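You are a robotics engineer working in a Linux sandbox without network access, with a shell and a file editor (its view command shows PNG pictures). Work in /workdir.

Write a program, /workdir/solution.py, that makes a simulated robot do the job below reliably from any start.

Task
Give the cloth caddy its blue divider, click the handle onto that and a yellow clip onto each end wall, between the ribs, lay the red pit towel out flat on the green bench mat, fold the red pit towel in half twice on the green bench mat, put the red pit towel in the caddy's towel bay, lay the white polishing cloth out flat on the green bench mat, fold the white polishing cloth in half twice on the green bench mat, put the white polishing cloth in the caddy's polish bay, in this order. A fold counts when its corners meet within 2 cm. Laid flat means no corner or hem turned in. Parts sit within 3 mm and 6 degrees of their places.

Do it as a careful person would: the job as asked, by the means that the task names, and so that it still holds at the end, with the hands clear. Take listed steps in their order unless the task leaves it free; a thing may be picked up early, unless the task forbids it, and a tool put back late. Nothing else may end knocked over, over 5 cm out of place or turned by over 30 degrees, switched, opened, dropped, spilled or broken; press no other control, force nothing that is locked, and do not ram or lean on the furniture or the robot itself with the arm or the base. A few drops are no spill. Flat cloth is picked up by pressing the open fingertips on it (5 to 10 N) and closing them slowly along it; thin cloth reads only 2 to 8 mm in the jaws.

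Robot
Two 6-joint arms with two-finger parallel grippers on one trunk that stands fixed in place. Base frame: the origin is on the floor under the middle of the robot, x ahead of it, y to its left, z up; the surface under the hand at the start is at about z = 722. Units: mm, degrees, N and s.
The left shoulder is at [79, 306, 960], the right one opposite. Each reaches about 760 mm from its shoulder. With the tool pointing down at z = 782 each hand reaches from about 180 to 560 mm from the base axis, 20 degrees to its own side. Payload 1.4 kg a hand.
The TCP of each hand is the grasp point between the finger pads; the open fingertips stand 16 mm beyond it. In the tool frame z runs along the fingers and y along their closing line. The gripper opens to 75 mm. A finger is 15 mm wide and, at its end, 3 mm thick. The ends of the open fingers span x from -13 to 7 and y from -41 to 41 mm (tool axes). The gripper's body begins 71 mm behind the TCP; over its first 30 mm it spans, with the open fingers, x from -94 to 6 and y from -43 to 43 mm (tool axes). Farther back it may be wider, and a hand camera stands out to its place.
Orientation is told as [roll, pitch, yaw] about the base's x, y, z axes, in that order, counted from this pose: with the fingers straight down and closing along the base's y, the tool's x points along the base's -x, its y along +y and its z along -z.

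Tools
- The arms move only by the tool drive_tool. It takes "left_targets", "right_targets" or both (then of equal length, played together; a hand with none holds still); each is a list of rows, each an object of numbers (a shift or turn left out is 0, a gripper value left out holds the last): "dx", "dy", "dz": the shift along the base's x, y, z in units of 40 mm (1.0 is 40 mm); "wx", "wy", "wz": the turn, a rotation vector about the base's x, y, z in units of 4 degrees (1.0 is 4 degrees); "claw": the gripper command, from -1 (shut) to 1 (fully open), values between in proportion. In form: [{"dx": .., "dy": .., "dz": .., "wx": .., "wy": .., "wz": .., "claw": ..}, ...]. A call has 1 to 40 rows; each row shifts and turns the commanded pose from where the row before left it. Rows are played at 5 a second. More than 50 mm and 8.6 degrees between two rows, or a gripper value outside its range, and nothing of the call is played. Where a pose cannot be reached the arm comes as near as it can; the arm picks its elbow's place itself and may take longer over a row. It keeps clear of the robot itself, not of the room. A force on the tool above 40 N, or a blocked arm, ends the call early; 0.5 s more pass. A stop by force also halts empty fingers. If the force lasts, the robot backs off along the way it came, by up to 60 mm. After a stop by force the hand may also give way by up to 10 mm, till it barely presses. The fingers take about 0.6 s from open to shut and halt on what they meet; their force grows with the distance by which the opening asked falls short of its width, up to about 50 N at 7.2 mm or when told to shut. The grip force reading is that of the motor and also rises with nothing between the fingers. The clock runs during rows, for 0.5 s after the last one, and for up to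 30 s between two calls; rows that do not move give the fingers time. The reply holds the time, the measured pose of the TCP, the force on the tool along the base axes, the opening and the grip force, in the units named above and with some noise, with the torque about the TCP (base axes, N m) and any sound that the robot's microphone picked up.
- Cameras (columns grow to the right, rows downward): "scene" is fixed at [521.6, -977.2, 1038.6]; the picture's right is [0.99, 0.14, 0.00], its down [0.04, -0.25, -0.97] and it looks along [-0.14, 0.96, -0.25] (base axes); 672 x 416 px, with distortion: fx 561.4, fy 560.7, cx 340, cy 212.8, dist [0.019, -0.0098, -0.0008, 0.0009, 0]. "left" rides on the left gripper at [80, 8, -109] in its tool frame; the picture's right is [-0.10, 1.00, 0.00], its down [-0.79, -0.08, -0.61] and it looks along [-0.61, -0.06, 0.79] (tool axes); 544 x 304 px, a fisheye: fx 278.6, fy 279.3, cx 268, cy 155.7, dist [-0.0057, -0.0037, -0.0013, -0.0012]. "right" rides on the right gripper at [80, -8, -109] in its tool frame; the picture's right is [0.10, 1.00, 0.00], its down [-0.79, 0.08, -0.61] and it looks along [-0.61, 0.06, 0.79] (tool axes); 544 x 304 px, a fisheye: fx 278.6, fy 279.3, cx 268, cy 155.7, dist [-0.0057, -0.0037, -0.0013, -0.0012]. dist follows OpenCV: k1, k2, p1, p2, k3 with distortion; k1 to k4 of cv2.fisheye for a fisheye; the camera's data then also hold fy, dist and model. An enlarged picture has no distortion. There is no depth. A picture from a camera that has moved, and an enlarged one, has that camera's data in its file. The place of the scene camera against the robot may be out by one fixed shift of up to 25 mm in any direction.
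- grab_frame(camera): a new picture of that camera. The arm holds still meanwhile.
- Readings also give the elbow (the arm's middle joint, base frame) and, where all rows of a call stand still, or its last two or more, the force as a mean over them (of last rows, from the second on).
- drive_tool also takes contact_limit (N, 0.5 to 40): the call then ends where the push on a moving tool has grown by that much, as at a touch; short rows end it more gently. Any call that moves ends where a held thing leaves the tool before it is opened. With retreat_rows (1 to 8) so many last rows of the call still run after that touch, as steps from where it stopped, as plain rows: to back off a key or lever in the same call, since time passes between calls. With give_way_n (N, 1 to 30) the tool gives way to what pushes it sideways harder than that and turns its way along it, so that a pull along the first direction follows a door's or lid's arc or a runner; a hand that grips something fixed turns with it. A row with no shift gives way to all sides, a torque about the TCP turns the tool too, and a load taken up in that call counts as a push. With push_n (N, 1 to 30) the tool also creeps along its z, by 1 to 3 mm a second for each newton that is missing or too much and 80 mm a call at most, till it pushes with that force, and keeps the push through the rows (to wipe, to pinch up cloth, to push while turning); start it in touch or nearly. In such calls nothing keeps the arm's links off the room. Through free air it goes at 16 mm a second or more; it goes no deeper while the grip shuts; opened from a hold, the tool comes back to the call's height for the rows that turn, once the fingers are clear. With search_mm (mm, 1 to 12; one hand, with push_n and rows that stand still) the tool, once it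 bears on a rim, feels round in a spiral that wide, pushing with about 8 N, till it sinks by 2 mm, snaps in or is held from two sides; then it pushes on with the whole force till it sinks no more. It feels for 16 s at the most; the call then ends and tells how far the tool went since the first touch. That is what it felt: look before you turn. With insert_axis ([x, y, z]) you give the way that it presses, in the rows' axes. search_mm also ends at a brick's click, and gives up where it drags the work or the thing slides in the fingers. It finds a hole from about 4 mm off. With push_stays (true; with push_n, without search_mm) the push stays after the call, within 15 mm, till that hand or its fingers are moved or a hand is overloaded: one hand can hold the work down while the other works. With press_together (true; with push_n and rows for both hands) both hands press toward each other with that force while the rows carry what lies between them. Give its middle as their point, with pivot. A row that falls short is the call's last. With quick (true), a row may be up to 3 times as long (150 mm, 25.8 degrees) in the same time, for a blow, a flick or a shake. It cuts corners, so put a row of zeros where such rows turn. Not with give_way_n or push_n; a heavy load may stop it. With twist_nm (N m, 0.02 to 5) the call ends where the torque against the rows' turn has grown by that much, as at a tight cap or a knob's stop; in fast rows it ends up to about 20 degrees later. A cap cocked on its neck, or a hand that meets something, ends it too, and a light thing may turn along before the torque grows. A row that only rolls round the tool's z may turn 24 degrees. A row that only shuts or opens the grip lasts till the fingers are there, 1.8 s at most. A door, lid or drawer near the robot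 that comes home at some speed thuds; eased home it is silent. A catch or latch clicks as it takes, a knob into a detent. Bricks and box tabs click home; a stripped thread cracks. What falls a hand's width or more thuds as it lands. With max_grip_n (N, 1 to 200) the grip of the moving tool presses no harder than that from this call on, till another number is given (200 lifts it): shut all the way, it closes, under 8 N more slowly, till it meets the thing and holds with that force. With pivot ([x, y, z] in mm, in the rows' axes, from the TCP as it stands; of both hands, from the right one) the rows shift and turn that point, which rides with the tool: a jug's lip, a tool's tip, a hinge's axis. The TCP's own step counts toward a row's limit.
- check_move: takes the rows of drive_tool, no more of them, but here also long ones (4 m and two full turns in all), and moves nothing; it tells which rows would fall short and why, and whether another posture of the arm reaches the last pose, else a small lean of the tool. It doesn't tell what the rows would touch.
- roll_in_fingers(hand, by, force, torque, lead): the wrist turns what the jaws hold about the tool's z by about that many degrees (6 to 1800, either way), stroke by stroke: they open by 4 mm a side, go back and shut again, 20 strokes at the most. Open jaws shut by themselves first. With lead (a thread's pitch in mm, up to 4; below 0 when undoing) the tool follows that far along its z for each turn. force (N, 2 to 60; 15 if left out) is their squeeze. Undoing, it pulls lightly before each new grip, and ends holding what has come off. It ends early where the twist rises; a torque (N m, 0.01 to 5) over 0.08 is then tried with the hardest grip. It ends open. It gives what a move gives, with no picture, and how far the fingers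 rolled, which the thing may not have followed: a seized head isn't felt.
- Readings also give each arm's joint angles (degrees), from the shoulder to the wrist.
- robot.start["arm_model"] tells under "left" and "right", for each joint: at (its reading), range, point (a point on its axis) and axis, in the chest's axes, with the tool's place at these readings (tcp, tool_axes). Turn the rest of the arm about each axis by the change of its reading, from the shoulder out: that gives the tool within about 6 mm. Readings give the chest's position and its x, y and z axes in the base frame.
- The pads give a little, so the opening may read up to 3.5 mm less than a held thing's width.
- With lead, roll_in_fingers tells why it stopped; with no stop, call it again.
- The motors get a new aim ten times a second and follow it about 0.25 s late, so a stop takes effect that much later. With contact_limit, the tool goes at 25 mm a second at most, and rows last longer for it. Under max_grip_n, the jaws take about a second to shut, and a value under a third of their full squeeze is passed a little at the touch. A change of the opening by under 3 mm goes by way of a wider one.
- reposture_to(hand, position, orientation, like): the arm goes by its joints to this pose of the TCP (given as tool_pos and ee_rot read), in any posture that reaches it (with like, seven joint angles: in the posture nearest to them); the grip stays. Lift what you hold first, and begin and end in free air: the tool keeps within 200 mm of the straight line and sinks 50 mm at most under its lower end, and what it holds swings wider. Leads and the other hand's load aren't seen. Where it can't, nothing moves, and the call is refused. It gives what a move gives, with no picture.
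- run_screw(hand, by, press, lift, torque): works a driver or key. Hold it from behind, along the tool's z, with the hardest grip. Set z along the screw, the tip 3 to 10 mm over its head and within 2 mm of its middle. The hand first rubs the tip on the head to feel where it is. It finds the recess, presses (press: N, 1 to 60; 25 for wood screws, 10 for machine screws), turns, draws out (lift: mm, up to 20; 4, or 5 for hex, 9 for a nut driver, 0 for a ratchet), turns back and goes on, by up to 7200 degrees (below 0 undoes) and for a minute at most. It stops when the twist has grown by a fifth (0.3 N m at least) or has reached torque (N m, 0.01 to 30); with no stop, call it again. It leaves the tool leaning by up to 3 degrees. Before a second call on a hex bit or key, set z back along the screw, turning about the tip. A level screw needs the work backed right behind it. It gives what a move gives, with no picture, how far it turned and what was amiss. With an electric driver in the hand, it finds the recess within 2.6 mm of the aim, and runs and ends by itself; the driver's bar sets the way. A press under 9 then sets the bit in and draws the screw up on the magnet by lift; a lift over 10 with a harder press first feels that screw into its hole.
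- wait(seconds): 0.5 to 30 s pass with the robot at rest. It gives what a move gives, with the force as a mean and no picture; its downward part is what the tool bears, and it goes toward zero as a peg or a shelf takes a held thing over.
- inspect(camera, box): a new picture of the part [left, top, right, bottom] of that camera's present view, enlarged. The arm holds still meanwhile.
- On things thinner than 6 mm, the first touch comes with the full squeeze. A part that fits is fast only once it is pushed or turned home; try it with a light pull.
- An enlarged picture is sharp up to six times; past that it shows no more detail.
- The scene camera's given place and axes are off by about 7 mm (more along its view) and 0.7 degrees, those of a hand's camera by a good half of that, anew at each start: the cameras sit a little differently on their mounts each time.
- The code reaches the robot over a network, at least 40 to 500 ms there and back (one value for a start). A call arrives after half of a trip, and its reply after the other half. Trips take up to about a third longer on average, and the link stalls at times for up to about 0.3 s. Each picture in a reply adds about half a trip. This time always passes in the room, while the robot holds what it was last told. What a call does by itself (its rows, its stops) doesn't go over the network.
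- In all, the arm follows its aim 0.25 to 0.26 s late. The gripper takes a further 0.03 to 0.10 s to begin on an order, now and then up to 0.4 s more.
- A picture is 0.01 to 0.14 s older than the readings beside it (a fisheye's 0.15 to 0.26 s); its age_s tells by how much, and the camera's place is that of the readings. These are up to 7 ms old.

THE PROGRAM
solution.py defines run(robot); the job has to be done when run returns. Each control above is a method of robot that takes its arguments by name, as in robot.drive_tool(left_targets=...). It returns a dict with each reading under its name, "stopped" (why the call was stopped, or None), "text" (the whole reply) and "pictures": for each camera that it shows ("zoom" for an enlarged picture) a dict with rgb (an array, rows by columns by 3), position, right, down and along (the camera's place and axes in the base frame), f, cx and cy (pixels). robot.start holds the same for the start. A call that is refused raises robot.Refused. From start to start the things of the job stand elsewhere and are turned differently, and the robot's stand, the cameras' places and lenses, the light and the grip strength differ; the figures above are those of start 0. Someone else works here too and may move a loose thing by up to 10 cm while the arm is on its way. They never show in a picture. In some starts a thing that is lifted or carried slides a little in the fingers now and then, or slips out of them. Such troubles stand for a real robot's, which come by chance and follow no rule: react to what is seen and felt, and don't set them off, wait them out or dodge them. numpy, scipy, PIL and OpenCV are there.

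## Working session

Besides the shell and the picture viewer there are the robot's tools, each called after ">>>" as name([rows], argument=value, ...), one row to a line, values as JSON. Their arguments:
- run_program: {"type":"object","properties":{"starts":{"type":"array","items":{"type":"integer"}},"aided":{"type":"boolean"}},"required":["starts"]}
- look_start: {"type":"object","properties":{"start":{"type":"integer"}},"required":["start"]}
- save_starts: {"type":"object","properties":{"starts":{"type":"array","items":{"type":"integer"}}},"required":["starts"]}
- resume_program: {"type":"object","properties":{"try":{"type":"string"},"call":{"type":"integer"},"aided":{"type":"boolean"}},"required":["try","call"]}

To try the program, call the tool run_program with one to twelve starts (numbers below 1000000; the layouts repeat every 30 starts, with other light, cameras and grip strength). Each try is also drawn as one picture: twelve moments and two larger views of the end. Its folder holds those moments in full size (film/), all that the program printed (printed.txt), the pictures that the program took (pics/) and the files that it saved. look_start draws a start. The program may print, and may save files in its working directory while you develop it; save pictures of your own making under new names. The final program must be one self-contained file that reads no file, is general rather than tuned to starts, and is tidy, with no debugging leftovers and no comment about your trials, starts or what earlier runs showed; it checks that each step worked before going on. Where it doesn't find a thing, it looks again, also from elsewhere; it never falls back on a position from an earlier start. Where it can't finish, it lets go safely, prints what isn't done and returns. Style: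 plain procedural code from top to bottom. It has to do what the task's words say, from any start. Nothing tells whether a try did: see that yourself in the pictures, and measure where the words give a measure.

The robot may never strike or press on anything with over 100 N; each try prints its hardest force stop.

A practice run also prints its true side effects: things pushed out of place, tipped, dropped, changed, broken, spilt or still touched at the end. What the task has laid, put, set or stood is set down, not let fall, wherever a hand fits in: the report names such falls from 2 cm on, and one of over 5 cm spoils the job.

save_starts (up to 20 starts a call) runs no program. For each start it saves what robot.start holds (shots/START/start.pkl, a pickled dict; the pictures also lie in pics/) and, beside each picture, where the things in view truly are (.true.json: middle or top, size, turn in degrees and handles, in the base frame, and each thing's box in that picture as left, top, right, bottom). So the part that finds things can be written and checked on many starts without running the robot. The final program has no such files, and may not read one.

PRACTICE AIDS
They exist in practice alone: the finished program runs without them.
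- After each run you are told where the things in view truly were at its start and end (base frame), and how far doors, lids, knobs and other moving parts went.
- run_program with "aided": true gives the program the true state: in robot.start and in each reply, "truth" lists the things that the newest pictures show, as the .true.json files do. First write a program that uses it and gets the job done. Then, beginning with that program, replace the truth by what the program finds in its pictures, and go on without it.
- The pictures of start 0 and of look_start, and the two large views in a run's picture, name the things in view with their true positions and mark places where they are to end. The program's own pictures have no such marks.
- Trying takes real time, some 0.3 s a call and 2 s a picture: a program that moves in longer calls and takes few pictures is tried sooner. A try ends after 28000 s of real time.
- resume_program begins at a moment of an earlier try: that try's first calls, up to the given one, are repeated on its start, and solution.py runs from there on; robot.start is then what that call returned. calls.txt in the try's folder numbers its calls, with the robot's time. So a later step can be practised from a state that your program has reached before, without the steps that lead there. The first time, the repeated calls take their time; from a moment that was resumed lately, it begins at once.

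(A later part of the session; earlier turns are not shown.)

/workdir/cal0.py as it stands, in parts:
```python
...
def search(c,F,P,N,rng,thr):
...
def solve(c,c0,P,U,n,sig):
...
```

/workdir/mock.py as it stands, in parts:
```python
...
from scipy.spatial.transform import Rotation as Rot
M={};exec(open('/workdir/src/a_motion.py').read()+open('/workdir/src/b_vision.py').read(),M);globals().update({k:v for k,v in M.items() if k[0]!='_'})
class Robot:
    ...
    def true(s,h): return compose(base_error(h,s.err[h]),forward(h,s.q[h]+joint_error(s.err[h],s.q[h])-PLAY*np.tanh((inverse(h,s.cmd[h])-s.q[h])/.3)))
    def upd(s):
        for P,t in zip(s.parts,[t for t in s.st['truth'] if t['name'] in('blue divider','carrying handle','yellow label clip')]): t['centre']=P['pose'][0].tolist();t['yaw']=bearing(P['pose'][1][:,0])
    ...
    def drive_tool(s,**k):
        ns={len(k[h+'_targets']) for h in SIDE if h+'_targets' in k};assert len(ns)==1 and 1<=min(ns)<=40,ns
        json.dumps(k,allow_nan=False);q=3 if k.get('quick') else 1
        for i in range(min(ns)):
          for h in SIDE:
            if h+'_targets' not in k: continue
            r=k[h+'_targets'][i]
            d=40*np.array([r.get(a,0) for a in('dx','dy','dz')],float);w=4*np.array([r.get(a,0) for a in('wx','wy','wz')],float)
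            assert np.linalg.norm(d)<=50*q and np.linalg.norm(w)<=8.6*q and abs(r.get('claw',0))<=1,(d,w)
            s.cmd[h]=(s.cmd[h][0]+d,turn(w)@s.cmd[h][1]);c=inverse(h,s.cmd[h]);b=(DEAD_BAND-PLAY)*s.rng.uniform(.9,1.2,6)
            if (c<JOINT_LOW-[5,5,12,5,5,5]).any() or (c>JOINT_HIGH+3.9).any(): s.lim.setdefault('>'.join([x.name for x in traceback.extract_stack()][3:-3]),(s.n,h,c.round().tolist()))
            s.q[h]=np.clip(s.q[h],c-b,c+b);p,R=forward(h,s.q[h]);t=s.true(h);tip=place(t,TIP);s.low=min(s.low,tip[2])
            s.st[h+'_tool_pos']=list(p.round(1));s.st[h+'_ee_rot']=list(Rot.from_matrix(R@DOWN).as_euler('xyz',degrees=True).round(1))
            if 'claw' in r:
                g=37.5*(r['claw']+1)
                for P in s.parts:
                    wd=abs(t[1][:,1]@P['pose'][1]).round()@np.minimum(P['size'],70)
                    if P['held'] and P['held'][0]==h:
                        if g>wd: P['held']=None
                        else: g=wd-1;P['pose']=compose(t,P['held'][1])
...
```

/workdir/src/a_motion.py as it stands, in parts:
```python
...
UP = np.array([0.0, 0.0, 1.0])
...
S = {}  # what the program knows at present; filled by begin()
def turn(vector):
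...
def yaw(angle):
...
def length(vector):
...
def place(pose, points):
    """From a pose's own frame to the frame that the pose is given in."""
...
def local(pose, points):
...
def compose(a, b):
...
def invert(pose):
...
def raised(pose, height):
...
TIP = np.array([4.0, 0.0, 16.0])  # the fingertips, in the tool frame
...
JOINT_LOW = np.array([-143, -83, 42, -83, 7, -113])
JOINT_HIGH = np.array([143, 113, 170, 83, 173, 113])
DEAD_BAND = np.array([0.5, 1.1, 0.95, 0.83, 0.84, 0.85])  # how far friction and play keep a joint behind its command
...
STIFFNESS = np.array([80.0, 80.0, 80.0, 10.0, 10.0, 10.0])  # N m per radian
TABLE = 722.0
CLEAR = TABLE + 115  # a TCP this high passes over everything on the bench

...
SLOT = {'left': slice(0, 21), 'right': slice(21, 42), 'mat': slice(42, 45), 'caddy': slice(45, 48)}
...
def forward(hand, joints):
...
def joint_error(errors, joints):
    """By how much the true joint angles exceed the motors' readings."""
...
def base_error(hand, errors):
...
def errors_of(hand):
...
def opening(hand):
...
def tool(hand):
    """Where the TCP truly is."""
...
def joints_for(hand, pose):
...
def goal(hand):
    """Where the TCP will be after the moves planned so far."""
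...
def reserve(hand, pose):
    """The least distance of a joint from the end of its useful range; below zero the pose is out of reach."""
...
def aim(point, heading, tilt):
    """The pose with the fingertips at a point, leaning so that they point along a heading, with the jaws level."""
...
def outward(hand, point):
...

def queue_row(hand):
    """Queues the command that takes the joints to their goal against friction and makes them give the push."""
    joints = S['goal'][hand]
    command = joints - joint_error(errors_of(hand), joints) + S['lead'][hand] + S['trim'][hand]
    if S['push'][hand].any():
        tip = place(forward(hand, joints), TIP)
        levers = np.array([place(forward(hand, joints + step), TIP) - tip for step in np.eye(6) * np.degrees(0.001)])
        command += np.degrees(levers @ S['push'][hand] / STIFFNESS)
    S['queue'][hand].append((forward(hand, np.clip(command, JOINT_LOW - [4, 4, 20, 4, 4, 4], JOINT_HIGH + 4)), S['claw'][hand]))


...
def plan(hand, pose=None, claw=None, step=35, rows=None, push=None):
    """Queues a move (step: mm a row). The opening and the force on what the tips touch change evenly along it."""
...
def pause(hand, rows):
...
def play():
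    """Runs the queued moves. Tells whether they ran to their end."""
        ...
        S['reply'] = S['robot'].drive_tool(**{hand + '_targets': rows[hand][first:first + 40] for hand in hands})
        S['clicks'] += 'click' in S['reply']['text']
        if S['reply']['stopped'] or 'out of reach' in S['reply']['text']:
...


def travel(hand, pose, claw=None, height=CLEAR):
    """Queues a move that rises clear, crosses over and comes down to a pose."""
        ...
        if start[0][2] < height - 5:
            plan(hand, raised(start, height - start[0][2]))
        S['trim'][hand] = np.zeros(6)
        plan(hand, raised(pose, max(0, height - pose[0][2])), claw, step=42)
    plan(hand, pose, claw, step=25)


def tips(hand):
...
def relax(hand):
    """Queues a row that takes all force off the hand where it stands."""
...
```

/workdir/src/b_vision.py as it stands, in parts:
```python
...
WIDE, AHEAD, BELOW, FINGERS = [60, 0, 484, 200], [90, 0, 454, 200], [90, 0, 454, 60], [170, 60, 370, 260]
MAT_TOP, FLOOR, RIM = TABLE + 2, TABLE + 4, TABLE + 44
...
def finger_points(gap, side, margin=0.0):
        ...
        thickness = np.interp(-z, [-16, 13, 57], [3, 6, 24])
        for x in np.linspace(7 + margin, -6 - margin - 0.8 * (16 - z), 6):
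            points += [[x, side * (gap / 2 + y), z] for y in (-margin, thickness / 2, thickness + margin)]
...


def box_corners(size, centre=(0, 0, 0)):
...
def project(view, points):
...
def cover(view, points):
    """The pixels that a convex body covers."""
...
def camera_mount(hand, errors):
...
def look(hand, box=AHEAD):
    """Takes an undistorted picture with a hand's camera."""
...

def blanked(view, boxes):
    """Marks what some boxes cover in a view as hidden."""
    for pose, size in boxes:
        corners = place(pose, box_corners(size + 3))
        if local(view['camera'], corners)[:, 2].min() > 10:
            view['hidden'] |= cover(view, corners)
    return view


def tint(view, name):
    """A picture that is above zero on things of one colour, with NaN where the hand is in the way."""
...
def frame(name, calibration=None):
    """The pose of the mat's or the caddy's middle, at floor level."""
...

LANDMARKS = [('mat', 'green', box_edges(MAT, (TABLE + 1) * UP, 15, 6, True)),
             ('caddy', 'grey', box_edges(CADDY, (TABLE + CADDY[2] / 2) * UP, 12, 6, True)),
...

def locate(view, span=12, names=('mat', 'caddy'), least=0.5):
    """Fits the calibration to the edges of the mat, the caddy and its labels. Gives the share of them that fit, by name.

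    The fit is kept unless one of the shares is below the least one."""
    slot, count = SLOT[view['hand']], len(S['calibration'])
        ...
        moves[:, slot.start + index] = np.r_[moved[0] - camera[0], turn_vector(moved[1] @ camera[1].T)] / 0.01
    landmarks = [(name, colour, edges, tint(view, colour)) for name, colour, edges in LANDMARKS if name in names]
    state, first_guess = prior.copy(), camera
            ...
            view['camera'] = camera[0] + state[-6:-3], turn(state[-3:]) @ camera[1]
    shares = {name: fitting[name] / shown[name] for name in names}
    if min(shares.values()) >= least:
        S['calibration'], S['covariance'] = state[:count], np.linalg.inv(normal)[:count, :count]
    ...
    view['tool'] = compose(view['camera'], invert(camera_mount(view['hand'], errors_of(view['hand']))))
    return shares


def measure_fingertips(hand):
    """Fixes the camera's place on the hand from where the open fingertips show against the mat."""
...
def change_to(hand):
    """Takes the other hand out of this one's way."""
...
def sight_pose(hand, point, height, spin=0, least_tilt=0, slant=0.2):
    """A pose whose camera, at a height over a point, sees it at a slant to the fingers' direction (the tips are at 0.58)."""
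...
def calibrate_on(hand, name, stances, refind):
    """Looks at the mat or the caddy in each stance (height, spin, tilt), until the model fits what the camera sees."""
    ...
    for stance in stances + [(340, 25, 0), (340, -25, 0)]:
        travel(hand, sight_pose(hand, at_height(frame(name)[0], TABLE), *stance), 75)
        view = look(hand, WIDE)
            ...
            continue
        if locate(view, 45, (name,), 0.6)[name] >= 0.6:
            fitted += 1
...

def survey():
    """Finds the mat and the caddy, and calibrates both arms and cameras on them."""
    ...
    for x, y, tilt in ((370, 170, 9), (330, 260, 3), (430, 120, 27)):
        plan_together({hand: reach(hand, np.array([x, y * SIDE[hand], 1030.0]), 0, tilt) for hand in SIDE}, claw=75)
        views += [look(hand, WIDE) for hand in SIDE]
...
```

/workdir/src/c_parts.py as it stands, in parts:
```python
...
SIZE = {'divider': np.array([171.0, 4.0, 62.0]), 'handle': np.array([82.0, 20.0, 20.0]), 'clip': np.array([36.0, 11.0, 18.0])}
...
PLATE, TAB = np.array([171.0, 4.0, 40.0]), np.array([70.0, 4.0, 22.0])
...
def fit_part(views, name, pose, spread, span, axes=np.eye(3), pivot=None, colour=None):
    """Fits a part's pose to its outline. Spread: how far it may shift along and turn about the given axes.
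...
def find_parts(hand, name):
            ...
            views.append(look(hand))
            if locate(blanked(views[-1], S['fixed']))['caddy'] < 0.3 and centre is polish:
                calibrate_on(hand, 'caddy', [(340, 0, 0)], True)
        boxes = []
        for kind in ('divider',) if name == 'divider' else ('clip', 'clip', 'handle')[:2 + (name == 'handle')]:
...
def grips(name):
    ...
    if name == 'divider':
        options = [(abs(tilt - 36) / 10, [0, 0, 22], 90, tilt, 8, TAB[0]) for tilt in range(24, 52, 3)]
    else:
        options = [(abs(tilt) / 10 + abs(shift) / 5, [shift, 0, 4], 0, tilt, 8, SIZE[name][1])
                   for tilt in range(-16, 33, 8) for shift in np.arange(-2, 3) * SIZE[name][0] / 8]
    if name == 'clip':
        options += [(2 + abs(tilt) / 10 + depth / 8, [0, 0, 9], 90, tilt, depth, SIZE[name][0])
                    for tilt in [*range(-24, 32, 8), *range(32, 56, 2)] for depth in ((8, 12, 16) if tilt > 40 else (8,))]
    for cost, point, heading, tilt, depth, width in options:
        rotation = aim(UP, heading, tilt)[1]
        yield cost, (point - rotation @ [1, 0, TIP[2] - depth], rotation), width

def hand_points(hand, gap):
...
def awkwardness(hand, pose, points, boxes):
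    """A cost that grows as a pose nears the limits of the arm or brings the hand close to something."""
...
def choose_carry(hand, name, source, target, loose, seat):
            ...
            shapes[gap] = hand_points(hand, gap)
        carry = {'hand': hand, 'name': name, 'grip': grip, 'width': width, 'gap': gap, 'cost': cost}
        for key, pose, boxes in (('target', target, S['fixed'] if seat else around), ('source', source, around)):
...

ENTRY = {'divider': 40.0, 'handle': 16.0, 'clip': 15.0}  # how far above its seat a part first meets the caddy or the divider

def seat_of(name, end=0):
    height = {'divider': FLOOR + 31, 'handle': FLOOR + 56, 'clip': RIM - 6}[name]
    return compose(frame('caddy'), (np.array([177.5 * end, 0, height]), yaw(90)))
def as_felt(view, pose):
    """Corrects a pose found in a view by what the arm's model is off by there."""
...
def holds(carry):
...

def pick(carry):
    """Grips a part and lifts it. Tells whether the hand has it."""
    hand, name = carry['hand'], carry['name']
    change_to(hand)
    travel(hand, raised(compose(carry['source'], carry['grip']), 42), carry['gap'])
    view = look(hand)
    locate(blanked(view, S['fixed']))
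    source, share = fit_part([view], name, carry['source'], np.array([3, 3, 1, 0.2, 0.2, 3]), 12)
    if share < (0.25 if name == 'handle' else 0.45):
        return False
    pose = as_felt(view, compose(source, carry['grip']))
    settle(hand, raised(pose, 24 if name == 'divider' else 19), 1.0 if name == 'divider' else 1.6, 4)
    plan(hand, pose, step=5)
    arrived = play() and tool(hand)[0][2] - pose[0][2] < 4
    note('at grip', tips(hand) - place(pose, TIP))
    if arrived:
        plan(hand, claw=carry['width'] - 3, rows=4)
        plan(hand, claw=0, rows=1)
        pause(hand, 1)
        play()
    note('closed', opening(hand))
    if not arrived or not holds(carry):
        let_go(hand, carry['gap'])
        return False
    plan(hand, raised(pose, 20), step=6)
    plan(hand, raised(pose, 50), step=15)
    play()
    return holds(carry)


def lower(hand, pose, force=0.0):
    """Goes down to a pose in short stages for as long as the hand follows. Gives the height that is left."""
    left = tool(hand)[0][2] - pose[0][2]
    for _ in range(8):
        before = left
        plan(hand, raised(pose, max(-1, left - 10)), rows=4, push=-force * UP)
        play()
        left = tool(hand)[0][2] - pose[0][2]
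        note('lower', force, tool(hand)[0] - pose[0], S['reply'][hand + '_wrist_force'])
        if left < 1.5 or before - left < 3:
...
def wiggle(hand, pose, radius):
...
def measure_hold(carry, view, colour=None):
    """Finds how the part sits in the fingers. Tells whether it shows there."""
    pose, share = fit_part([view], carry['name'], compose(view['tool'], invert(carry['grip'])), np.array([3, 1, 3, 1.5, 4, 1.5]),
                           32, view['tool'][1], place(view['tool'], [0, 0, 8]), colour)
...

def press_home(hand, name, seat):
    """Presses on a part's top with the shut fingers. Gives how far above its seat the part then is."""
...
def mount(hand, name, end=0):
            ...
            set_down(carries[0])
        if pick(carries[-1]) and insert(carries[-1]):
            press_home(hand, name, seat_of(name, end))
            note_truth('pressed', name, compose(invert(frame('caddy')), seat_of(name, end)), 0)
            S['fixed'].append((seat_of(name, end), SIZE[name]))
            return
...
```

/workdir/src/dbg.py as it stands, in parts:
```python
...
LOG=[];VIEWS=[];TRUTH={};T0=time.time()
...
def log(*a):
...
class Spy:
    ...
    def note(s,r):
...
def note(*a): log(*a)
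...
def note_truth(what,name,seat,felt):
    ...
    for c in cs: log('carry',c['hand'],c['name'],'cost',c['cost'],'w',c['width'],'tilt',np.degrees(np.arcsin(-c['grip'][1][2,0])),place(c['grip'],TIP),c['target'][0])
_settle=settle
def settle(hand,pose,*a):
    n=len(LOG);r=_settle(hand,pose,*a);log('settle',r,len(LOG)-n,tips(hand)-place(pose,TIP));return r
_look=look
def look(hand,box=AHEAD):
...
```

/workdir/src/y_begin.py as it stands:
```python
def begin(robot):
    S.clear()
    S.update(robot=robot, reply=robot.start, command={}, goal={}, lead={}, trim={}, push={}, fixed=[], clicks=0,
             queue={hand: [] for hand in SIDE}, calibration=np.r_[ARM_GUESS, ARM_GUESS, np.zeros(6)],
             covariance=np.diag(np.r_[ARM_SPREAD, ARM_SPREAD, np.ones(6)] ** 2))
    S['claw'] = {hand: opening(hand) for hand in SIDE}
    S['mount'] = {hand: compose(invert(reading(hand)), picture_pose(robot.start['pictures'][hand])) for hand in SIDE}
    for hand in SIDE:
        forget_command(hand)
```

View /workdir/v/a.png

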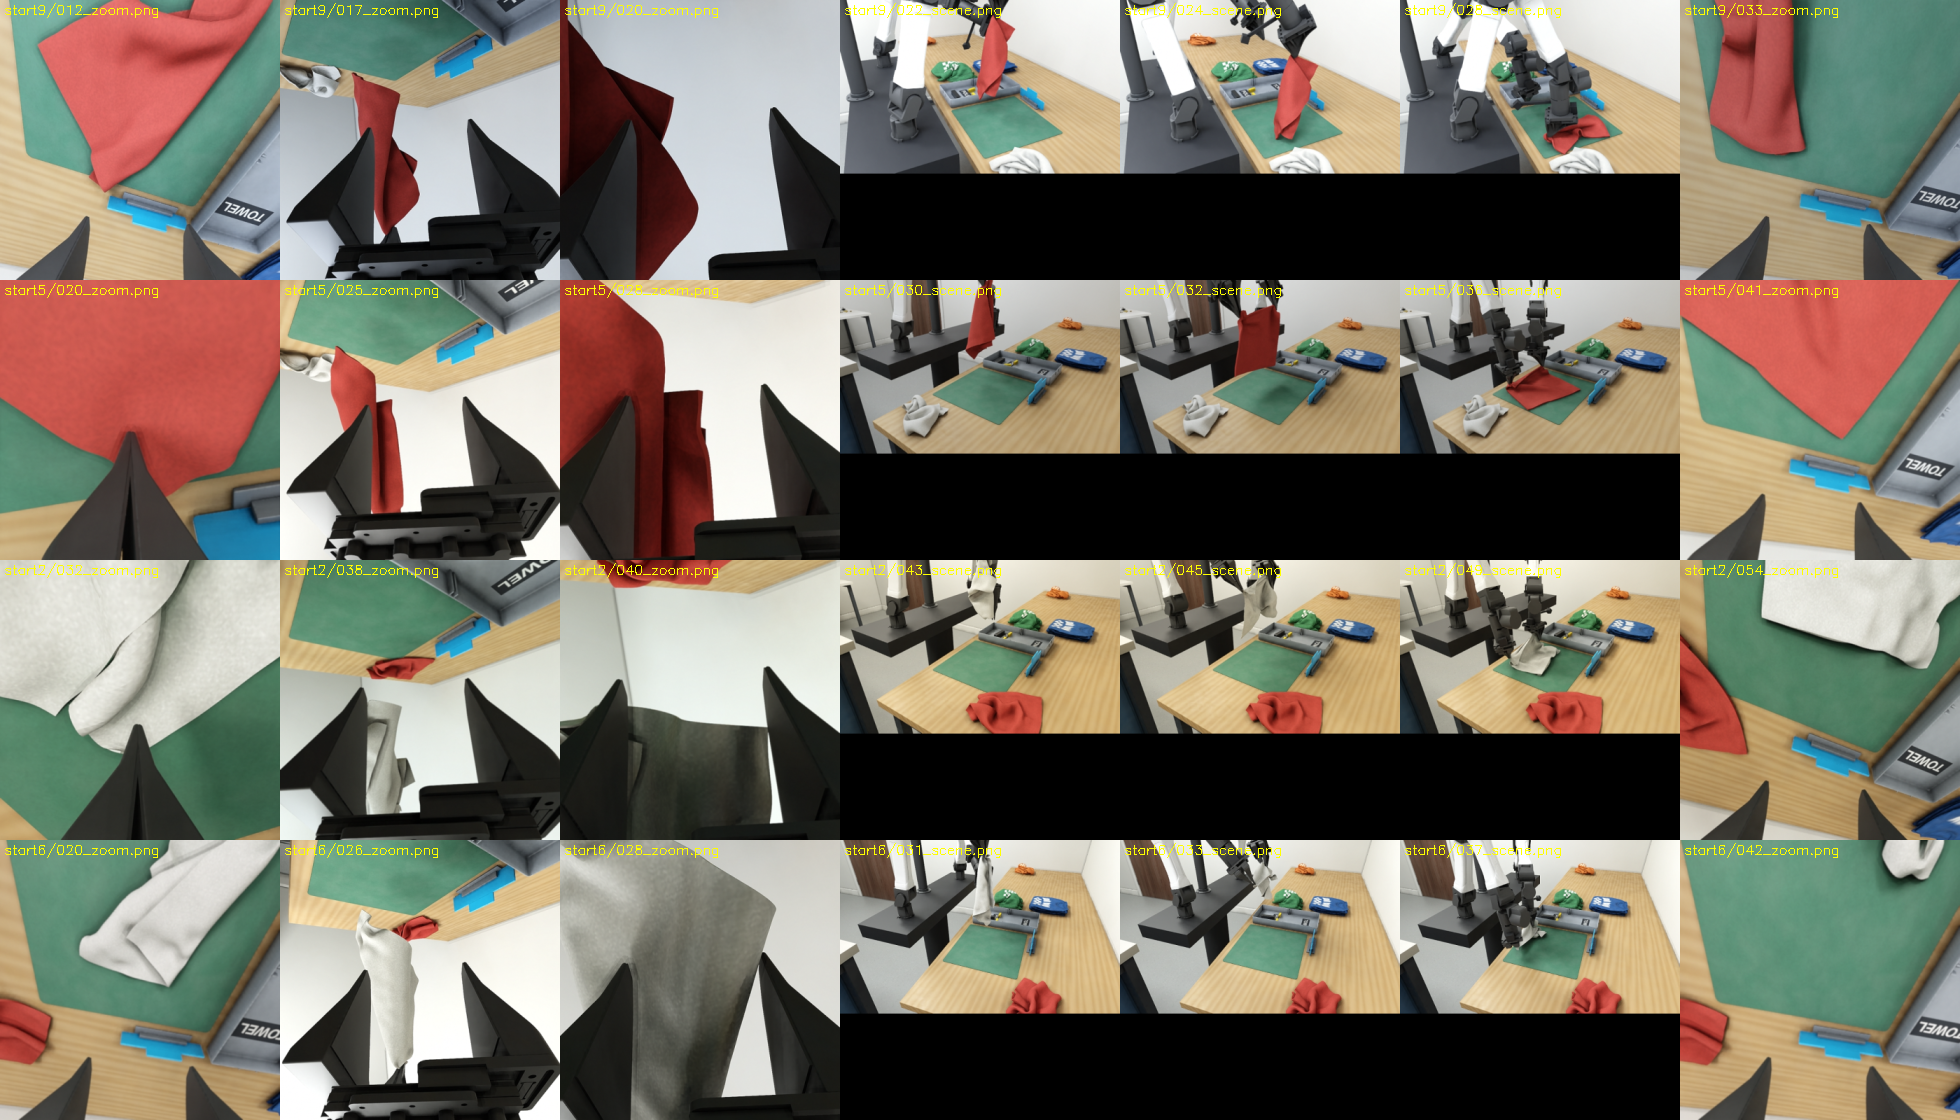

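```bash
cd /workdir; cp -r src src_008; cat > ed.py <<'E'
import re
def sub(f,a,b,n=1):
    s=open('/workdir/src/'+f).read();assert s.count(a)>=1,(f,a);assert n==0 or s.count(a)==n,(f,a,s.count(a));open('/workdir/src/'+f,'w').write(s.replace(a,b))
def setdef(f,name,new):
    s=open('/workdir/src/'+f).read();m=re.search(r'^def '+name+r'\(.*?\n\n\n',s,re.S|re.M);assert m,name
    open('/workdir/src/'+f,'w').write(s[:m.start()]+(new.strip('\n')+'\n\n\n' if new.strip() else '')+s[m.end():])
E
cat > p1.py <<'E'
from ed import *
A,B,C='a_motion.py','b_vision.py','c_parts.py'
sub(A,"TABLE + 115","TABLE + 128")
sub(A,"S['clicks'] += 'click' in S['reply']['text']","S['snaps'] += 'snap' in S['reply']['text'] or 'click' in S['reply']['text']")
sub('y_begin.py',"fixed=[], clicks=0","fixed=[], held={}, snaps=0")
setdef(A,'reach','''
def leaning(hand, point, rotation):
    """The pose with the fingertips at a point that the arm reaches with the least lean and spin away from a rotation."""
    across, poses = yaw(outward(hand, point))[:, 1], []
    for lean in sorted(range(-60, 90, 3), key=abs):
        turned = turn(-lean * across) @ rotation
        spin = joints_for(hand, (point - turned @ TIP, turned))[5]
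        turned = turned @ yaw(np.clip(spin, -104, 104) - spin)
        poses.append((point - turned @ TIP, turned))
        if reserve(hand, poses[-1]) > 4:
            return poses[-1]
    return max(poses, key=lambda pose: reserve(hand, pose))


def reach(hand, point, tilt=0):
    return leaning(hand, point, aim(point, outward(hand, point), tilt)[1])
''')
sub(B,"1030.0]), 0, tilt)","1030.0]), tilt)")
setdef(A,'queue_row','''
def levers(hand, joints, point=TIP):
    """How a point of the tool moves with each joint, in mm a degree."""
    at = place(forward(hand, joints), point)
    return np.array([place(forward(hand, joints + step), point) - at for step in np.eye(6) * 0.01]) / 0.01


def queue_row(hand):
    """Queues the command that takes the joints to their goal against friction and makes them give the push."""
    joints = S['goal'][hand]
    command = joints - joint_error(errors_of(hand), joints) + S['lead'][hand] + S['trim'][hand]
    if S['push'][hand].any():
        torques = np.degrees(levers(hand, joints)) @ S['push'][hand] / 1000
        command += np.degrees(torques / STIFFNESS)
    S['queue'][hand].append((forward(hand, np.clip(command, JOINT_LOW - [4, 4, 20, 4, 4, 4], JOINT_HIGH + 4)), S['claw'][hand]))
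''')
sub(A,"""            plan(hand, raised(start, height - start[0][2]))
""","""            plan(hand, raised(start, height - start[0][2]))
            pause(hand, 1)
""")
setdef(A,'settle','''
def dip(hand, depth, rows):
    """Queues a move down by the shoulder alone, which leaves the other joints as they stand."""
    change = -depth / levers(hand, S['goal'][hand])[1, 2]
    S['lead'][hand][1] = np.sign(change) * DEAD_BAND[1]
    for _ in range(rows):
        S['goal'][hand] = S['goal'][hand] + [0, change / rows, 0, 0, 0, 0]
        queue_row(hand)


def line_up(hand, pose, height, point=TIP, tolerance=0.8):
    """Stops above a pose so that a dip takes a point of the tool to its place. The wrist makes up for the other joints' friction."""
    target = joints_for(hand, pose)
    lever = levers(hand, target, point)
    sway = length(lever - lever[1] * lever[:, 2:] / lever[1, 2])
    plan(hand, compose(base_error(hand, errors_of(hand)), forward(hand, target + [0, height / lever[1, 2], 0, 0, 0, 0])), step=7)
    pause(hand, 1)
    urge = np.zeros(6)
    for _ in range(7):
        if not play():
            return
        joints = joints_for(hand, tool(hand))
        steps = np.linalg.solve(lever[[1, 3, 4]].T, (target - joints) @ lever)[1:]
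        note('line', steps * sway[3:5])
        for joint, step in zip((3, 4), steps):
            if abs(step) * sway[joint] > tolerance:
                way = np.sign(step)
                urge[joint] = urge[joint] + 0.12 * way if urge[joint] * way > 0 else 0.01 * way
                S['lead'][hand][joint] = way * DEAD_BAND[joint]
                S['trim'][hand][joint] = np.clip(joints[joint] + step + urge[joint] - S['goal'][hand][joint], -2.5, 2.5)
        if (np.abs(steps) * sway[3:5]).max() <= tolerance:
            return
        pause(hand, 1)
    play()
''')
sub(B,"-6 - margin - 0.8 * (16 - z)","-6 - margin - (16 - z)")
setdef(B,'blanked','''
def blanked(view, boxes):
    """A copy of a view in which what some boxes cover counts as hidden."""
    hidden = view['hidden'].copy()
    for pose, size in boxes:
        corners = place(pose, box_corners(size + 3))
        if local(view['camera'], corners)[:, 2].min() > 10:
            hidden |= cover(view, corners)
    return dict(view, hidden=hidden)
''')
sub(B,'''LANDMARKS = [''','''def loosen(name, distance):
    """Allows for the mat or the caddy having moved by about a distance."""
    S['covariance'][SLOT[name], SLOT[name]] += np.diag([distance, distance, distance / 3]) ** 2


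LANDMARKS = [''')
sub(B,'''def locate(view, span=12, names=('mat', 'caddy'), least=0.5):
    """Fits the calibration to the edges of the mat, the caddy and its labels. Gives the share of them that fit, by name.

    The fit is kept unless one of the shares is below the least one."""''','''def locate(view, span=12, names=('caddy', 'mat'), least=0.5):
    """Fits the calibration to the edges of the mat, the caddy and its labels.

    Tells whether at least a share of the first named one's edges fit; if not, nothing is changed."""''')
sub(B,'''    landmarks = [(name, colour, edges, tint(view, colour)) for''','''    held = [(compose(view['tool'], invert(carry['grip'])), carry['size']) for hand, carry in S['held'].items() if hand == view['hand']]
    free = blanked(view, S['fixed'] + held)
    landmarks = [(name, colour, edges, tint(free, colour)) for''')
sub(B,'''    shares = {name: fitting[name] / shown[name] for name in names}
    if min(shares.values()) >= least:''','''    fits = fitting[names[0]] >= least * shown[names[0]]
    note('locate', {name: fitting[name] / shown[name] for name in names}, (state - prior)[42:48])
    if fits:''')
sub(B,"    return shares\n","    return fits\n")
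setdef(B,'measure_fingertips','''
def fingertip_pixel(view, near):
    """The topmost point of the dark finger that reaches up to about a pixel, or None."""
    left, top = np.maximum(near.astype(int) - 70, 0)
    window = cv2.GaussianBlur(view['rgb'], (0, 0), 0.8)[top:top + 170, left:left + 140]
    vividness = window.max(2) - window.min(2) + 0.2 * window[..., 1]
    _, labels, stats, _ = cv2.connectedComponentsWithStats(np.uint8(vividness < np.percentile(vividness, [2, 65]).mean()))
    if len(stats) < 2:
        return None
    rows, columns = np.nonzero(labels == 1 + stats[1:, cv2.CC_STAT_AREA].argmax())
    return np.array([left + columns[rows < rows.min() + 4].mean(), top + rows.min() - 0.5]) if rows.min() > 1 else None


def measure_fingertips(hand):
    """Fixes the camera's place on the hand from where the open fingertips show against the mat."""
    for x, y, height in ((-40, 50, 230), (-70, 90, 200), (0, 60, 200)):
        travel(hand, sight_pose(hand, place(frame('mat'), [x, y, MAT_TOP]), height, slant=0.58), 75)
        view, slot = look(hand, FINGERS), SLOT[hand]
        ends = [[6.6, side * (opening(hand) / 2 + 0.8), 15.7] for side in (-1, 1)]
        shown = np.array([project(dict(view, camera=camera_mount(hand, errors_of(hand) + step)), ends) for step in np.eye(22, 21, -1) * 0.01])
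        seen = [fingertip_pixel(view, pixel) for pixel in shown[0]]
        if any(pixel is None for pixel in seen):
            continue
        surprise, jacobian = (seen - shown[0]).ravel(), np.zeros((4, len(S['calibration'])))
        jacobian[:, slot] = (shown[1:] - shown[0]).reshape(21, 4).T / 0.01
        weight = np.linalg.inv(jacobian @ S['covariance'] @ jacobian.T + np.eye(4) * 0.5)
        note('fingertips', surprise, surprise @ weight @ surprise)
        if surprise @ weight @ surprise < 40:
            gain = S['covariance'] @ jacobian.T @ weight
            S['calibration'], S['covariance'] = S['calibration'] + gain @ surprise, S['covariance'] - gain @ jacobian @ S['covariance']
            return
    raise RuntimeError(f'the {hand} fingertips do not show against the mat')
''')
sub(B,"TABLE), *stance), 75)","TABLE), *stance))")
sub(B,"if locate(view, 45, (name,), 0.6)[name] >= 0.6:","if locate(view, 45, (name,), 0.6):")
sub(B,'''def survey():''','''def caddy_in_place(view):
    """Fits the caddy in a view. If it is not about where it was, finds it anew from above and says so."""
    loosen('caddy', 1)
    if locate(view, 12, least=0.7):
        return True
    loosen('caddy', 4)
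    if locate(view, 32, least=0.55) or locate(view, 12, least=0.35):
        return True
    calibrate_on(view['hand'], 'caddy', [(340, 0, 0)], True)
    return False


def survey():''')

sub(C,"""            if locate(blanked(views[-1], S['fixed']))['caddy'] < 0.3 and centre is polish:
                calibrate_on(hand, 'caddy', [(340, 0, 0)], True)
""","""            caddy_in_place(views[-1])
        views = [blanked(view, S['fixed']) for view in views]
""")
sub(C,"8, TAB[0])","[1, 0, 8], TAB[0])")
sub(C,"0, tilt, 8, SIZE[name][1])","0, tilt, [1, 0, 8], SIZE[name][1])")
sub(C,"90, tilt, depth, SIZE[name][0])","90, tilt, [2.5, 0, TIP[2] - depth], SIZE[name][0])")
sub(C,"((8, 12, 16) if tilt > 40 else (8,))","((6, 11, 16) if tilt > 40 else (6,))")
sub(C,"for cost, point, heading, tilt, depth, width in options:","for cost, point, heading, tilt, pad, width in options:")
sub(C,"rotation @ [1, 0, TIP[2] - depth], rotation)","rotation @ pad, rotation)")
sub(C,"'name': name, 'grip'","'name': name, 'size': SIZE[name], 'grip'")
sub(C,"'handle': 16.0, 'clip': 15.0}","'handle': 10.0, 'clip': 14.0}")
sub(C,"FLOOR + 56, 'clip': RIM - 6","FLOOR + 62, 'clip': RIM - 5")
setdef(C,'let_go','''
def let_go(hand, gap):
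    """Opens the hand where it stands and draws it back."""
    relax(hand)
    plan(hand, claw=opening(hand), rows=1)
    plan(hand, claw=gap, rows=2)
    pause(hand, 2)
    back = raised((place(goal(hand), [0, 0, -10]), goal(hand)[1]), 5)
    plan(hand, back, step=8)
    plan(hand, raised(back, 30), step=15)
    if not play():
        plan(hand, raised(back, 30), gap, step=12)
        play()
    S['held'].pop(hand, None)
    loosen('caddy', 2)
''')
setdef(C,'pick','''
def pick(carry):
    """Grips a part and lifts it. Tells whether the hand has it."""
    hand, name = carry['hand'], carry['name']
    change_to(hand)
    travel(hand, raised(compose(carry['source'], carry['grip']), 42), carry['gap'])
    view = look(hand)
    locate(view)
    source, share = fit_part([blanked(view, S['fixed'])], name, carry['source'], np.array([3, 3, 1, 0.2, 0.2, 3]), 12)
    if share < (0.25 if name == 'handle' else 0.4):
        return False
    pose = as_felt(view, compose(source, carry['grip']))
    line_up(hand, raised(pose, 13), 9, tolerance=1.0 if name == 'divider' else 1.8)
    dip(hand, 9, 2)
    plan(hand, pose, step=5)
    arrived = play() and tool(hand)[0][2] - pose[0][2] < 4
    note('at grip', tips(hand) - place(pose, TIP))
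    if arrived:
        plan(hand, claw=carry['width'] - 3, rows=4)
        plan(hand, claw=0, rows=1)
        pause(hand, 1)
        play()
    note('closed', opening(hand))
    if not arrived or not holds(carry):
        let_go(hand, carry['gap'])
        return False
    S['held'][hand] = carry
    carry['grip'] = place(carry['grip'], local(pose, tool(hand)[0]) * [1, 0, 1]), carry['grip'][1]
    plan(hand, raised(pose, 20), step=6)
    plan(hand, raised(pose, 90 if name == 'divider' else 55), step=20)
    play()
    return still_holds(carry)


def still_holds(carry):
    if not holds(carry):
        S['held'].pop(carry['hand'], None)
    return holds(carry)
''')
sub(C,"np.array([3, 1, 3, 1.5, 4, 1.5])","np.array([2, 1, 2, 1.5, 4, 1.5])")
setdef(C,'insert','''
def engaged(carry, pose):
    """Whether the held part has entered its seat, rather than resting on it or passing beside it."""
    off = local(compose(pose, invert(carry['grip'])), compose(tool(carry['hand']), invert(carry['grip']))[0])
    return off[2] < ENTRY[carry['name']] - 4 and abs(off[1]) < 4.5


def insert(carry):
    """Puts the held part into its seat and lets go of it. Tells whether it got that far."""
    hand, name, entry = carry['hand'], carry['name'], ENTRY[carry['name']]
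    seat, snaps = compose(invert(frame('caddy')), carry['target']), S['snaps']
    for _ in range(7):
        if name == 'handle':  # it is too glossy to be measured against the caddy
            travel(hand, sight_pose(hand, place(frame('mat'), [-50, 60, MAT_TOP]), 200, slant=0.5))
            measure_hold(carry, look(hand, FINGERS), 'not green')
        travel(hand, raised(compose(compose(frame('caddy'), seat), carry['grip']), entry + 16), height=CLEAR + 25 * (name == 'divider'))
        if name != 'handle':
            measure_hold(carry, look(hand, AHEAD if name == 'divider' else FINGERS))
        view = look(hand, WIDE)
        if not still_holds(carry):
            return False
        if not caddy_in_place(view):
            continue
        pose = as_felt(view, compose(compose(frame('caddy'), seat), carry['grip']))
        line_up(hand, raised(pose, entry), 7, local(carry['grip'], -carry['size'][2] / 2 * UP))
        note_truth('above', name, seat, tips(hand) - place(pose, TIP))
        dip(hand, tool(hand)[0][2] - pose[0][2] - entry + 6, 4)
        play()
        note_truth('dipped', name, seat, tips(hand) - place(pose, TIP))
        left = lower(hand, pose)
        if left > entry - 4:
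            note_truth('stuck', name, seat, tips(hand) - place(pose, TIP))
            wiggle(hand, raised(pose, left - 4), 4.5)
            lower(hand, pose)
        for force in (5,) if name == 'divider' else (7, 13):
            if engaged(carry, pose) and S['snaps'] == snaps:
                left = lower(hand, pose, force)
                note_truth('pushed', name, seat, tips(hand) - place(pose, TIP))
        if S['snaps'] > snaps or engaged(carry, pose) and left < 12:
            let_go(hand, carry['gap'])
            note_truth('released', name, seat, 0)
            return True
        relax(hand)
        plan(hand, raised(tool(hand), entry + 14 - left), step=8)
        play()
        loosen('caddy', 2)
    raise RuntimeError(f'the {name} does not go into its place')
''')
setdef(C,'press_home','''
def press_home(hand, name, part, force):
    """Presses on a part's top with the shut fingers."""
    top = part[0] + SIZE[name][2] / 2 * UP
    poses = [aim(top, heading, tilt) for tilt in range(0, 58, 3) for heading in outward(hand, top) + np.array([0, -15, 15, 30])]
    shape = hand_points(hand, 0)
    pose = min(poses, key=lambda pose: awkwardness(hand, pose, shape, S['fixed'] if name == 'clip' else []) + 10 * pose[1][2, 2])
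    touch = np.array([np.interp(-pose[1][2, 0], [0, 0.2], [1, 6]), 0, TIP[2]])
    pose = top - pose[1] @ touch, pose[1]
    travel(hand, raised(pose, 20), 0)
    line_up(hand, pose, 8, touch, 1.2)
    dip(hand, tool(hand)[0][2] - pose[0][2] + 2, 3)
    plan(hand, rows=4, push=-force * UP)
    play()
    note('press', tool(hand)[0] - pose[0], S['reply'][hand + '_wrist_force'])
    plan(hand, rows=2, push=np.zeros(3))
    plan(hand, raised(pose, 40), step=15)
    play()
    loosen('caddy', 2)


def inspect_seat(name, end):
    """Looks at a part's seat from two sides. Gives the part's pose there, or None if it doesn't show."""
    views = []
    change_to('left')
    for spin in (-60, 20):
        travel('left', sight_pose('left', seat_of(name, end)[0], 200, spin, 10), 75)
        views.append(look('left'))
        caddy_in_place(views[-1])
    fits = [fit_part(views, name, raised(seat_of(name, end), lift), np.array([1.5, 1.5, 5, 2, 2, 1]), 7) for lift in (0, 6)]
    pose, share = max(fits, key=lambda fit: fit[1])
    return pose if share > 0.35 else None


def made_fast(name, end, snaps):
    """Makes sure that an inserted part is home: by its snap, or else by sight and by pressing on it."""
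    for force in (10, 16, 22, 0):
        if S['snaps'] > snaps:
            return True
        pose = inspect_seat(name, end)
        if not pose:
            return False
        home = length(pose[0] - seat_of(name, end)[0]) < 2.5 and pose[1][2, 2] > np.cos(np.radians(1.5 if name == 'divider' else 5))
        if home and (name == 'divider' or not force):
            return True
        if force:
            press_home('left', name, pose, force)
            note_truth('pressed', name, compose(invert(frame('caddy')), seat_of(name, end)), 0)
    return length(pose[0] - seat_of(name, end)[0]) < 4
''')
sub(C,"""        if pick(carries[-1]) and insert(carries[-1]):
            press_home(hand, name, seat_of(name, end))
            note_truth('pressed', name, compose(invert(frame('caddy')), seat_of(name, end)), 0)
""","""        snaps = S['snaps']
        if pick(carries[-1]) and insert(carries[-1]) and made_fast(name, end, snaps):
""")
# fixed parts ride with the caddy
for f in (B,C): 
    s=open('src/'+f).read();s=s.replace("S['fixed'].append((seat_of(name, end), SIZE[name]))","S['fitted'].append((compose(invert(frame('caddy')), seat_of(name, end)), SIZE[name]))").replace("S['fixed']","fitted_parts()");open('src/'+f,'w').write(s)
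sub('y_begin.py',"fixed=[]","fitted=[]")
sub(B,'def loosen(','''def fitted_parts():
    """The boxes (pose, size) of what has been put on or into the caddy."""
    return [(compose(frame('caddy'), pose), size) for pose, size in S['fitted']]


def loosen(''')
sub(C,"S['fitted'].append((compose(invert(frame('caddy')), seat_of(name, end)), SIZE[name]))","""seat = compose(invert(frame('caddy')), seat_of(name, end))
            S['fitted'] += [(raised(seat, -11), PLATE), (raised(seat, 20), TAB)] if name == 'divider' else [(seat, SIZE[name])]""")
sub('dbg.py','''_settle=settle
def settle(hand,pose,*a):
    n=len(LOG);r=_settle(hand,pose,*a);log('settle',r,len(LOG)-n,tips(hand)-place(pose,TIP));return r
''','')
E
python3 p1.py && ./build.sh e4 && timeout 500 python3 mock.py 1 10 17 29 && tail -5 /tmp/mock_start1/log.txt
```

```text
1 calls 126 sim s 200 lowest 747 cpu 3.2 []
    log('=====',n,e,S['reply']['time_s']);mount(h,n,e)
  File "/workdir/solution.py", line 1187, in mount
    if pick(carries[-1]) and insert(carries[-1]) and made_fast(name, end, snaps):
  File "/workdir/solution.py", line 1107, in insert
    raise RuntimeError(f'the {name} does not go into its place')
RuntimeError: the divider does not go into its place

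126 END sim 200.0 real 3.19 cpu 3.84
10 calls 124 sim s 199 lowest 746 cpu 3.2 []
    log('=====',n,e,S['reply']['time_s']);mount(h,n,e)
  File "/workdir/solution.py", line 1187, in mount
    if pick(carries[-1]) and insert(carries[-1]) and made_fast(name, end, snaps):
  File "/workdir/solution.py", line 1107, in insert
    raise RuntimeError(f'the {name} does not go into its place')
RuntimeError: the divider does not go into its place

124 END sim 199.0 real 3.12 cpu 6.98
17 calls 125 sim s 201 lowest 736 cpu 3.2 []
    log('=====',n,e,S['reply']['time_s']);mount(h,n,e)
  File "/workdir/solution.py", line 1187, in mount
    if pick(carries[-1]) and insert(carries[-1]) and made_fast(name, end, snaps):
  File "/workdir/solution.py", line 1107, in insert
    raise RuntimeError(f'the {name} does not go into its place')
RuntimeError: the divider does not go into its place

125 END sim 201.2 real 3.16 cpu 10.16
29 calls 124 sim s 200 lowest 739 cpu 3.1 []
    log('=====',n,e,S['reply']['time_s']);mount(h,n,e)
  File "/workdir/solution.py", line 1187, in mount
    if pick(carries[-1]) and insert(carries[-1]) and made_fast(name, end, snaps):
  File "/workdir/solution.py", line 1107, in insert
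    raise RuntimeError(f'the {name} does not go into its place')
RuntimeError: the divider does not go into its place

124 END sim 200.4 real 3.06 cpu 13.23
  File "/workdir/solution.py", line 1107, in insert
    raise RuntimeError(f'the {name} does not go into its place')
RuntimeError: the divider does not go into its place

126 END sim 200.0 real 3.19 cpu 3.84
```

```bash
cd /workdir; python3 - <<'E'
s=open('mock.py').read()
s=s.replace("""            s.q[h]=np.clip(s.q[h],c-b,c+b);p,R""","""            q0=s.q[h].copy();q1=np.clip(q0,c-b,c+b);r0=s.room(h)
            for a_ in(1,.8,.6,.4,.2,.1,0):
                s.q[h]=q0+a_*(q1-q0)
                if s.room(h)>min(0,r0)-1e-9: break
            if a_<1:
                for P in s.parts:
                    if P['held'] and P['name'][0]!='b' and P['pose'][0][2]>750 and not P.get('snap') and s.st[h+'_opening']<30: P['snap']=1;s.st['text']='heard: snap'
            p,R""")
s=s.replace("    def upd(s):","""    def room(s,h):
        t=s.true(h);r=place(t,TIP)[2]-724.5
        for P in s.parts:
            if P['held'] and P['held'][0]==h:
                c=compose(t,P['held'][1])[0];x,y,_=abs(c-s.cad);k=P['name'][0]
                r=min(r,c[2]-(757 if k=='b' else 788 if k=='c' and x<6 and y<20 else 761 if k=='y' and x>170 and y<20 else 733))
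        return r
    def upd(s):""")
s=s.replace("        json.dumps(k,allow_nan=False)","        s.st['text']='';json.dumps(k,allow_nan=False)")
open('mock.py','w').write(s)
E
timeout 500 python3 mock.py 1 10 17 29 && tail -60 /tmp/mock_start1/log.txt | grep -v locate | cut -c1-120
```

```text
1 calls 188 sim s 311 lowest 731 cpu 5.3 []
    log('=====',n,e,S['reply']['time_s']);mount(h,n,e)
  File "/workdir/solution.py", line 1187, in mount
    if pick(carries[-1]) and insert(carries[-1]) and made_fast(name, end, snaps):
  File "/workdir/solution.py", line 1107, in insert
    raise RuntimeError(f'the {name} does not go into its place')
RuntimeError: the clip does not go into its place

188 END sim 310.8 real 5.21 cpu 5.73
10 calls 209 sim s 371 lowest 725 cpu 9.3 []
    log('=====',n,e,S['reply']['time_s']);mount(h,n,e)
  File "/workdir/solution.py", line 1187, in mount
    if pick(carries[-1]) and insert(carries[-1]) and made_fast(name, end, snaps):
  File "/workdir/solution.py", line 1107, in insert
    raise RuntimeError(f'the {name} does not go into its place')
RuntimeError: the clip does not go into its place

209 END sim 370.6 real 9.19 cpu 14.87
17 calls 185 sim s 312 lowest 728 cpu 8.2 []
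    log('=====',n,e,S['reply']['time_s']);mount(h,n,e)
  File "/workdir/solution.py", line 1187, in mount
    if pick(carries[-1]) and insert(carries[-1]) and made_fast(name, end, snaps):
  File "/workdir/solution.py", line 1107, in insert
    raise RuntimeError(f'the {name} does not go into its place')
RuntimeError: the clip does not go into its place

185 END sim 312.4 real 8.12 cpu 23.0
29 calls 210 sim s 366 lowest 723 cpu 8.2 []
    log('=====',n,e,S['reply']['time_s']);mount(h,n,e)
  File "/workdir/solution.py", line 1187, in mount
    if pick(carries[-1]) and insert(carries[-1]) and made_fast(name, end, snaps):
  File "/workdir/solution.py", line 1107, in insert
    raise RuntimeError(f'the {name} does not go into its place')
RuntimeError: the clip does not go into its place

210 END sim 366.4 real 8.12 cpu 31.13
145 line [0.1 2.3]
146 line [ 0.1 -0.1]
146 above clip felt [ 1.6 -0.9 19.9] true [ 2.1 -1.0 19.9] -0.39 0
147 dipped clip felt [-0.8  0.4 10.2] true [-0.5  0.4 10.3] -0.38 0
148 lower 0.0 [ 1.0 -0.3  2.4] [0.4, 0.3, -0.8]
149 lower 0.0 [0.2 0.2 0.1] [0.4, 0.3, -0.8]
150 lower 7 [-13.3   6.3 -27.6] [0.4, 0.3, -0.8]
150 pushed clip felt [-14.3   6.6 -27.9] true [-14.3   6.5 -27.9] -0.59 0
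153 fit clip 0.98 err [-0.4  0.0 -0.0] 0.17 tilt 0 0.14
155 line [-0.4 -0.2]
155 above clip felt [ 1.3 -1.0 20.6] true [ 1.8 -1.0 20.7] -0.09 0
156 dipped clip felt [-1.6  0.1  9.6] true [-1.1 -0.0  9.7] -0.14 0
157 lower 0.0 [-0.0 -0.8  0.5] [0.4, 0.3, -0.8]
158 lower 7 [-13.0   7.4 -27.1] [0.4, 0.3, -0.8]
158 pushed clip felt [-13.8   7.9 -27.4] true [-13.8   7.9 -27.3] -0.08 0
161 fit clip 0.98 err [-0.4  0.0 -0.1] 0.21 tilt 0 0.13
163 line [ 0.3 -1.8]
164 line [ 0.2 -0.6]
164 above clip felt [ 1.8 -1.8 21.2] true [ 2.4 -1.7 21.3] -0.14 0
165 dipped clip felt [-1.1  0.7  9.0] true [-0.8  0.8  9.1] -0.03 0
166 lower 0.0 [ 1.0 -0.4  1.7] [0.4, 0.3, -0.8]
167 lower 0.0 [0.3 0.1 0.2] [0.4, 0.3, -0.8]
168 lower 7 [-13.6   8.6 -27.1] [0.4, 0.3, -0.8]
168 pushed clip felt [-14.4   9.3 -27.4] true [-14.4   9.4 -27.3] 0.04 0
171 fit clip 0.98 err [-0.4  0.0 -0.1] 0.22 tilt 0 0.07
173 line [-0.0  1.3]
174 line [ 0.0 -0.4]
174 above clip felt [ 1.4 -1.1 19.6] true [ 1.9 -1.2 19.6] -0.4 0
175 dipped clip felt [-1.0  0.1 10.7] true [-0.5  0.1 10.7] -0.4 0
176 lower 0.0 [ 0.6 -0.4  1.8] [0.4, 0.3, -0.8]
177 lower 0.0 [ 0.4 -0.2  0.1] [0.4, 0.3, -0.8]
178 lower 7 [-14.1   6.1 -27.6] [0.4, 0.3, -0.8]
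178 pushed clip felt [-15.1   6.4 -27.9] true [-15.1   6.4 -27.9] -0.67 0
181 fit clip 1.0 err [-0.4  0.0 -0.1] 0.15 tilt 0 0.18
183 line [0.2 1.9]
184 line [0.2 0.6]
184 above clip felt [ 2.1 -0.5 20.2] true [ 2.5 -0.5 20.3] -0.42 0
185 dipped clip felt [-1.0  0.6  9.9] true [-0.7  0.6 10.0] -0.5 0
186 lower 0.0 [ 0.3 -0.0  1.0] [0.4, 0.3, -0.8]
187 lower 7 [-13.1   6.0 -26.2] [0.4, 0.3, -0.8]
187 pushed clip felt [-14.1   6.2 -26.6] true [-14.1   6.3 -26.5] -0.72 0
188 EXC Traceback (most recent call last):
  File "/workdir/solution.py", line 1257, in run
    try: main(Spy(robot))
         ~~~~^^^^^^^^^^^^
  File "/workdir/solution.py", line 1264, in main
    log('=====',n,e,S['reply']['time_s']);mount(h,n,e)
                                          ~~~~~^^^^^^^
  File "/workdir/solution.py", line 1187, in mount
    if pick(carries[-1]) and insert(carries[-1]) and made_fast(name, end, snaps):
                             ~~~~~~^^^^^^^^^^^^^
  File "/workdir/solution.py", line 1107, in insert
    raise RuntimeError(f'the {name} does not go into its place')
RuntimeError: the clip does not go into its place

188 END sim 310.8 real 5.21 cpu 5.73
```

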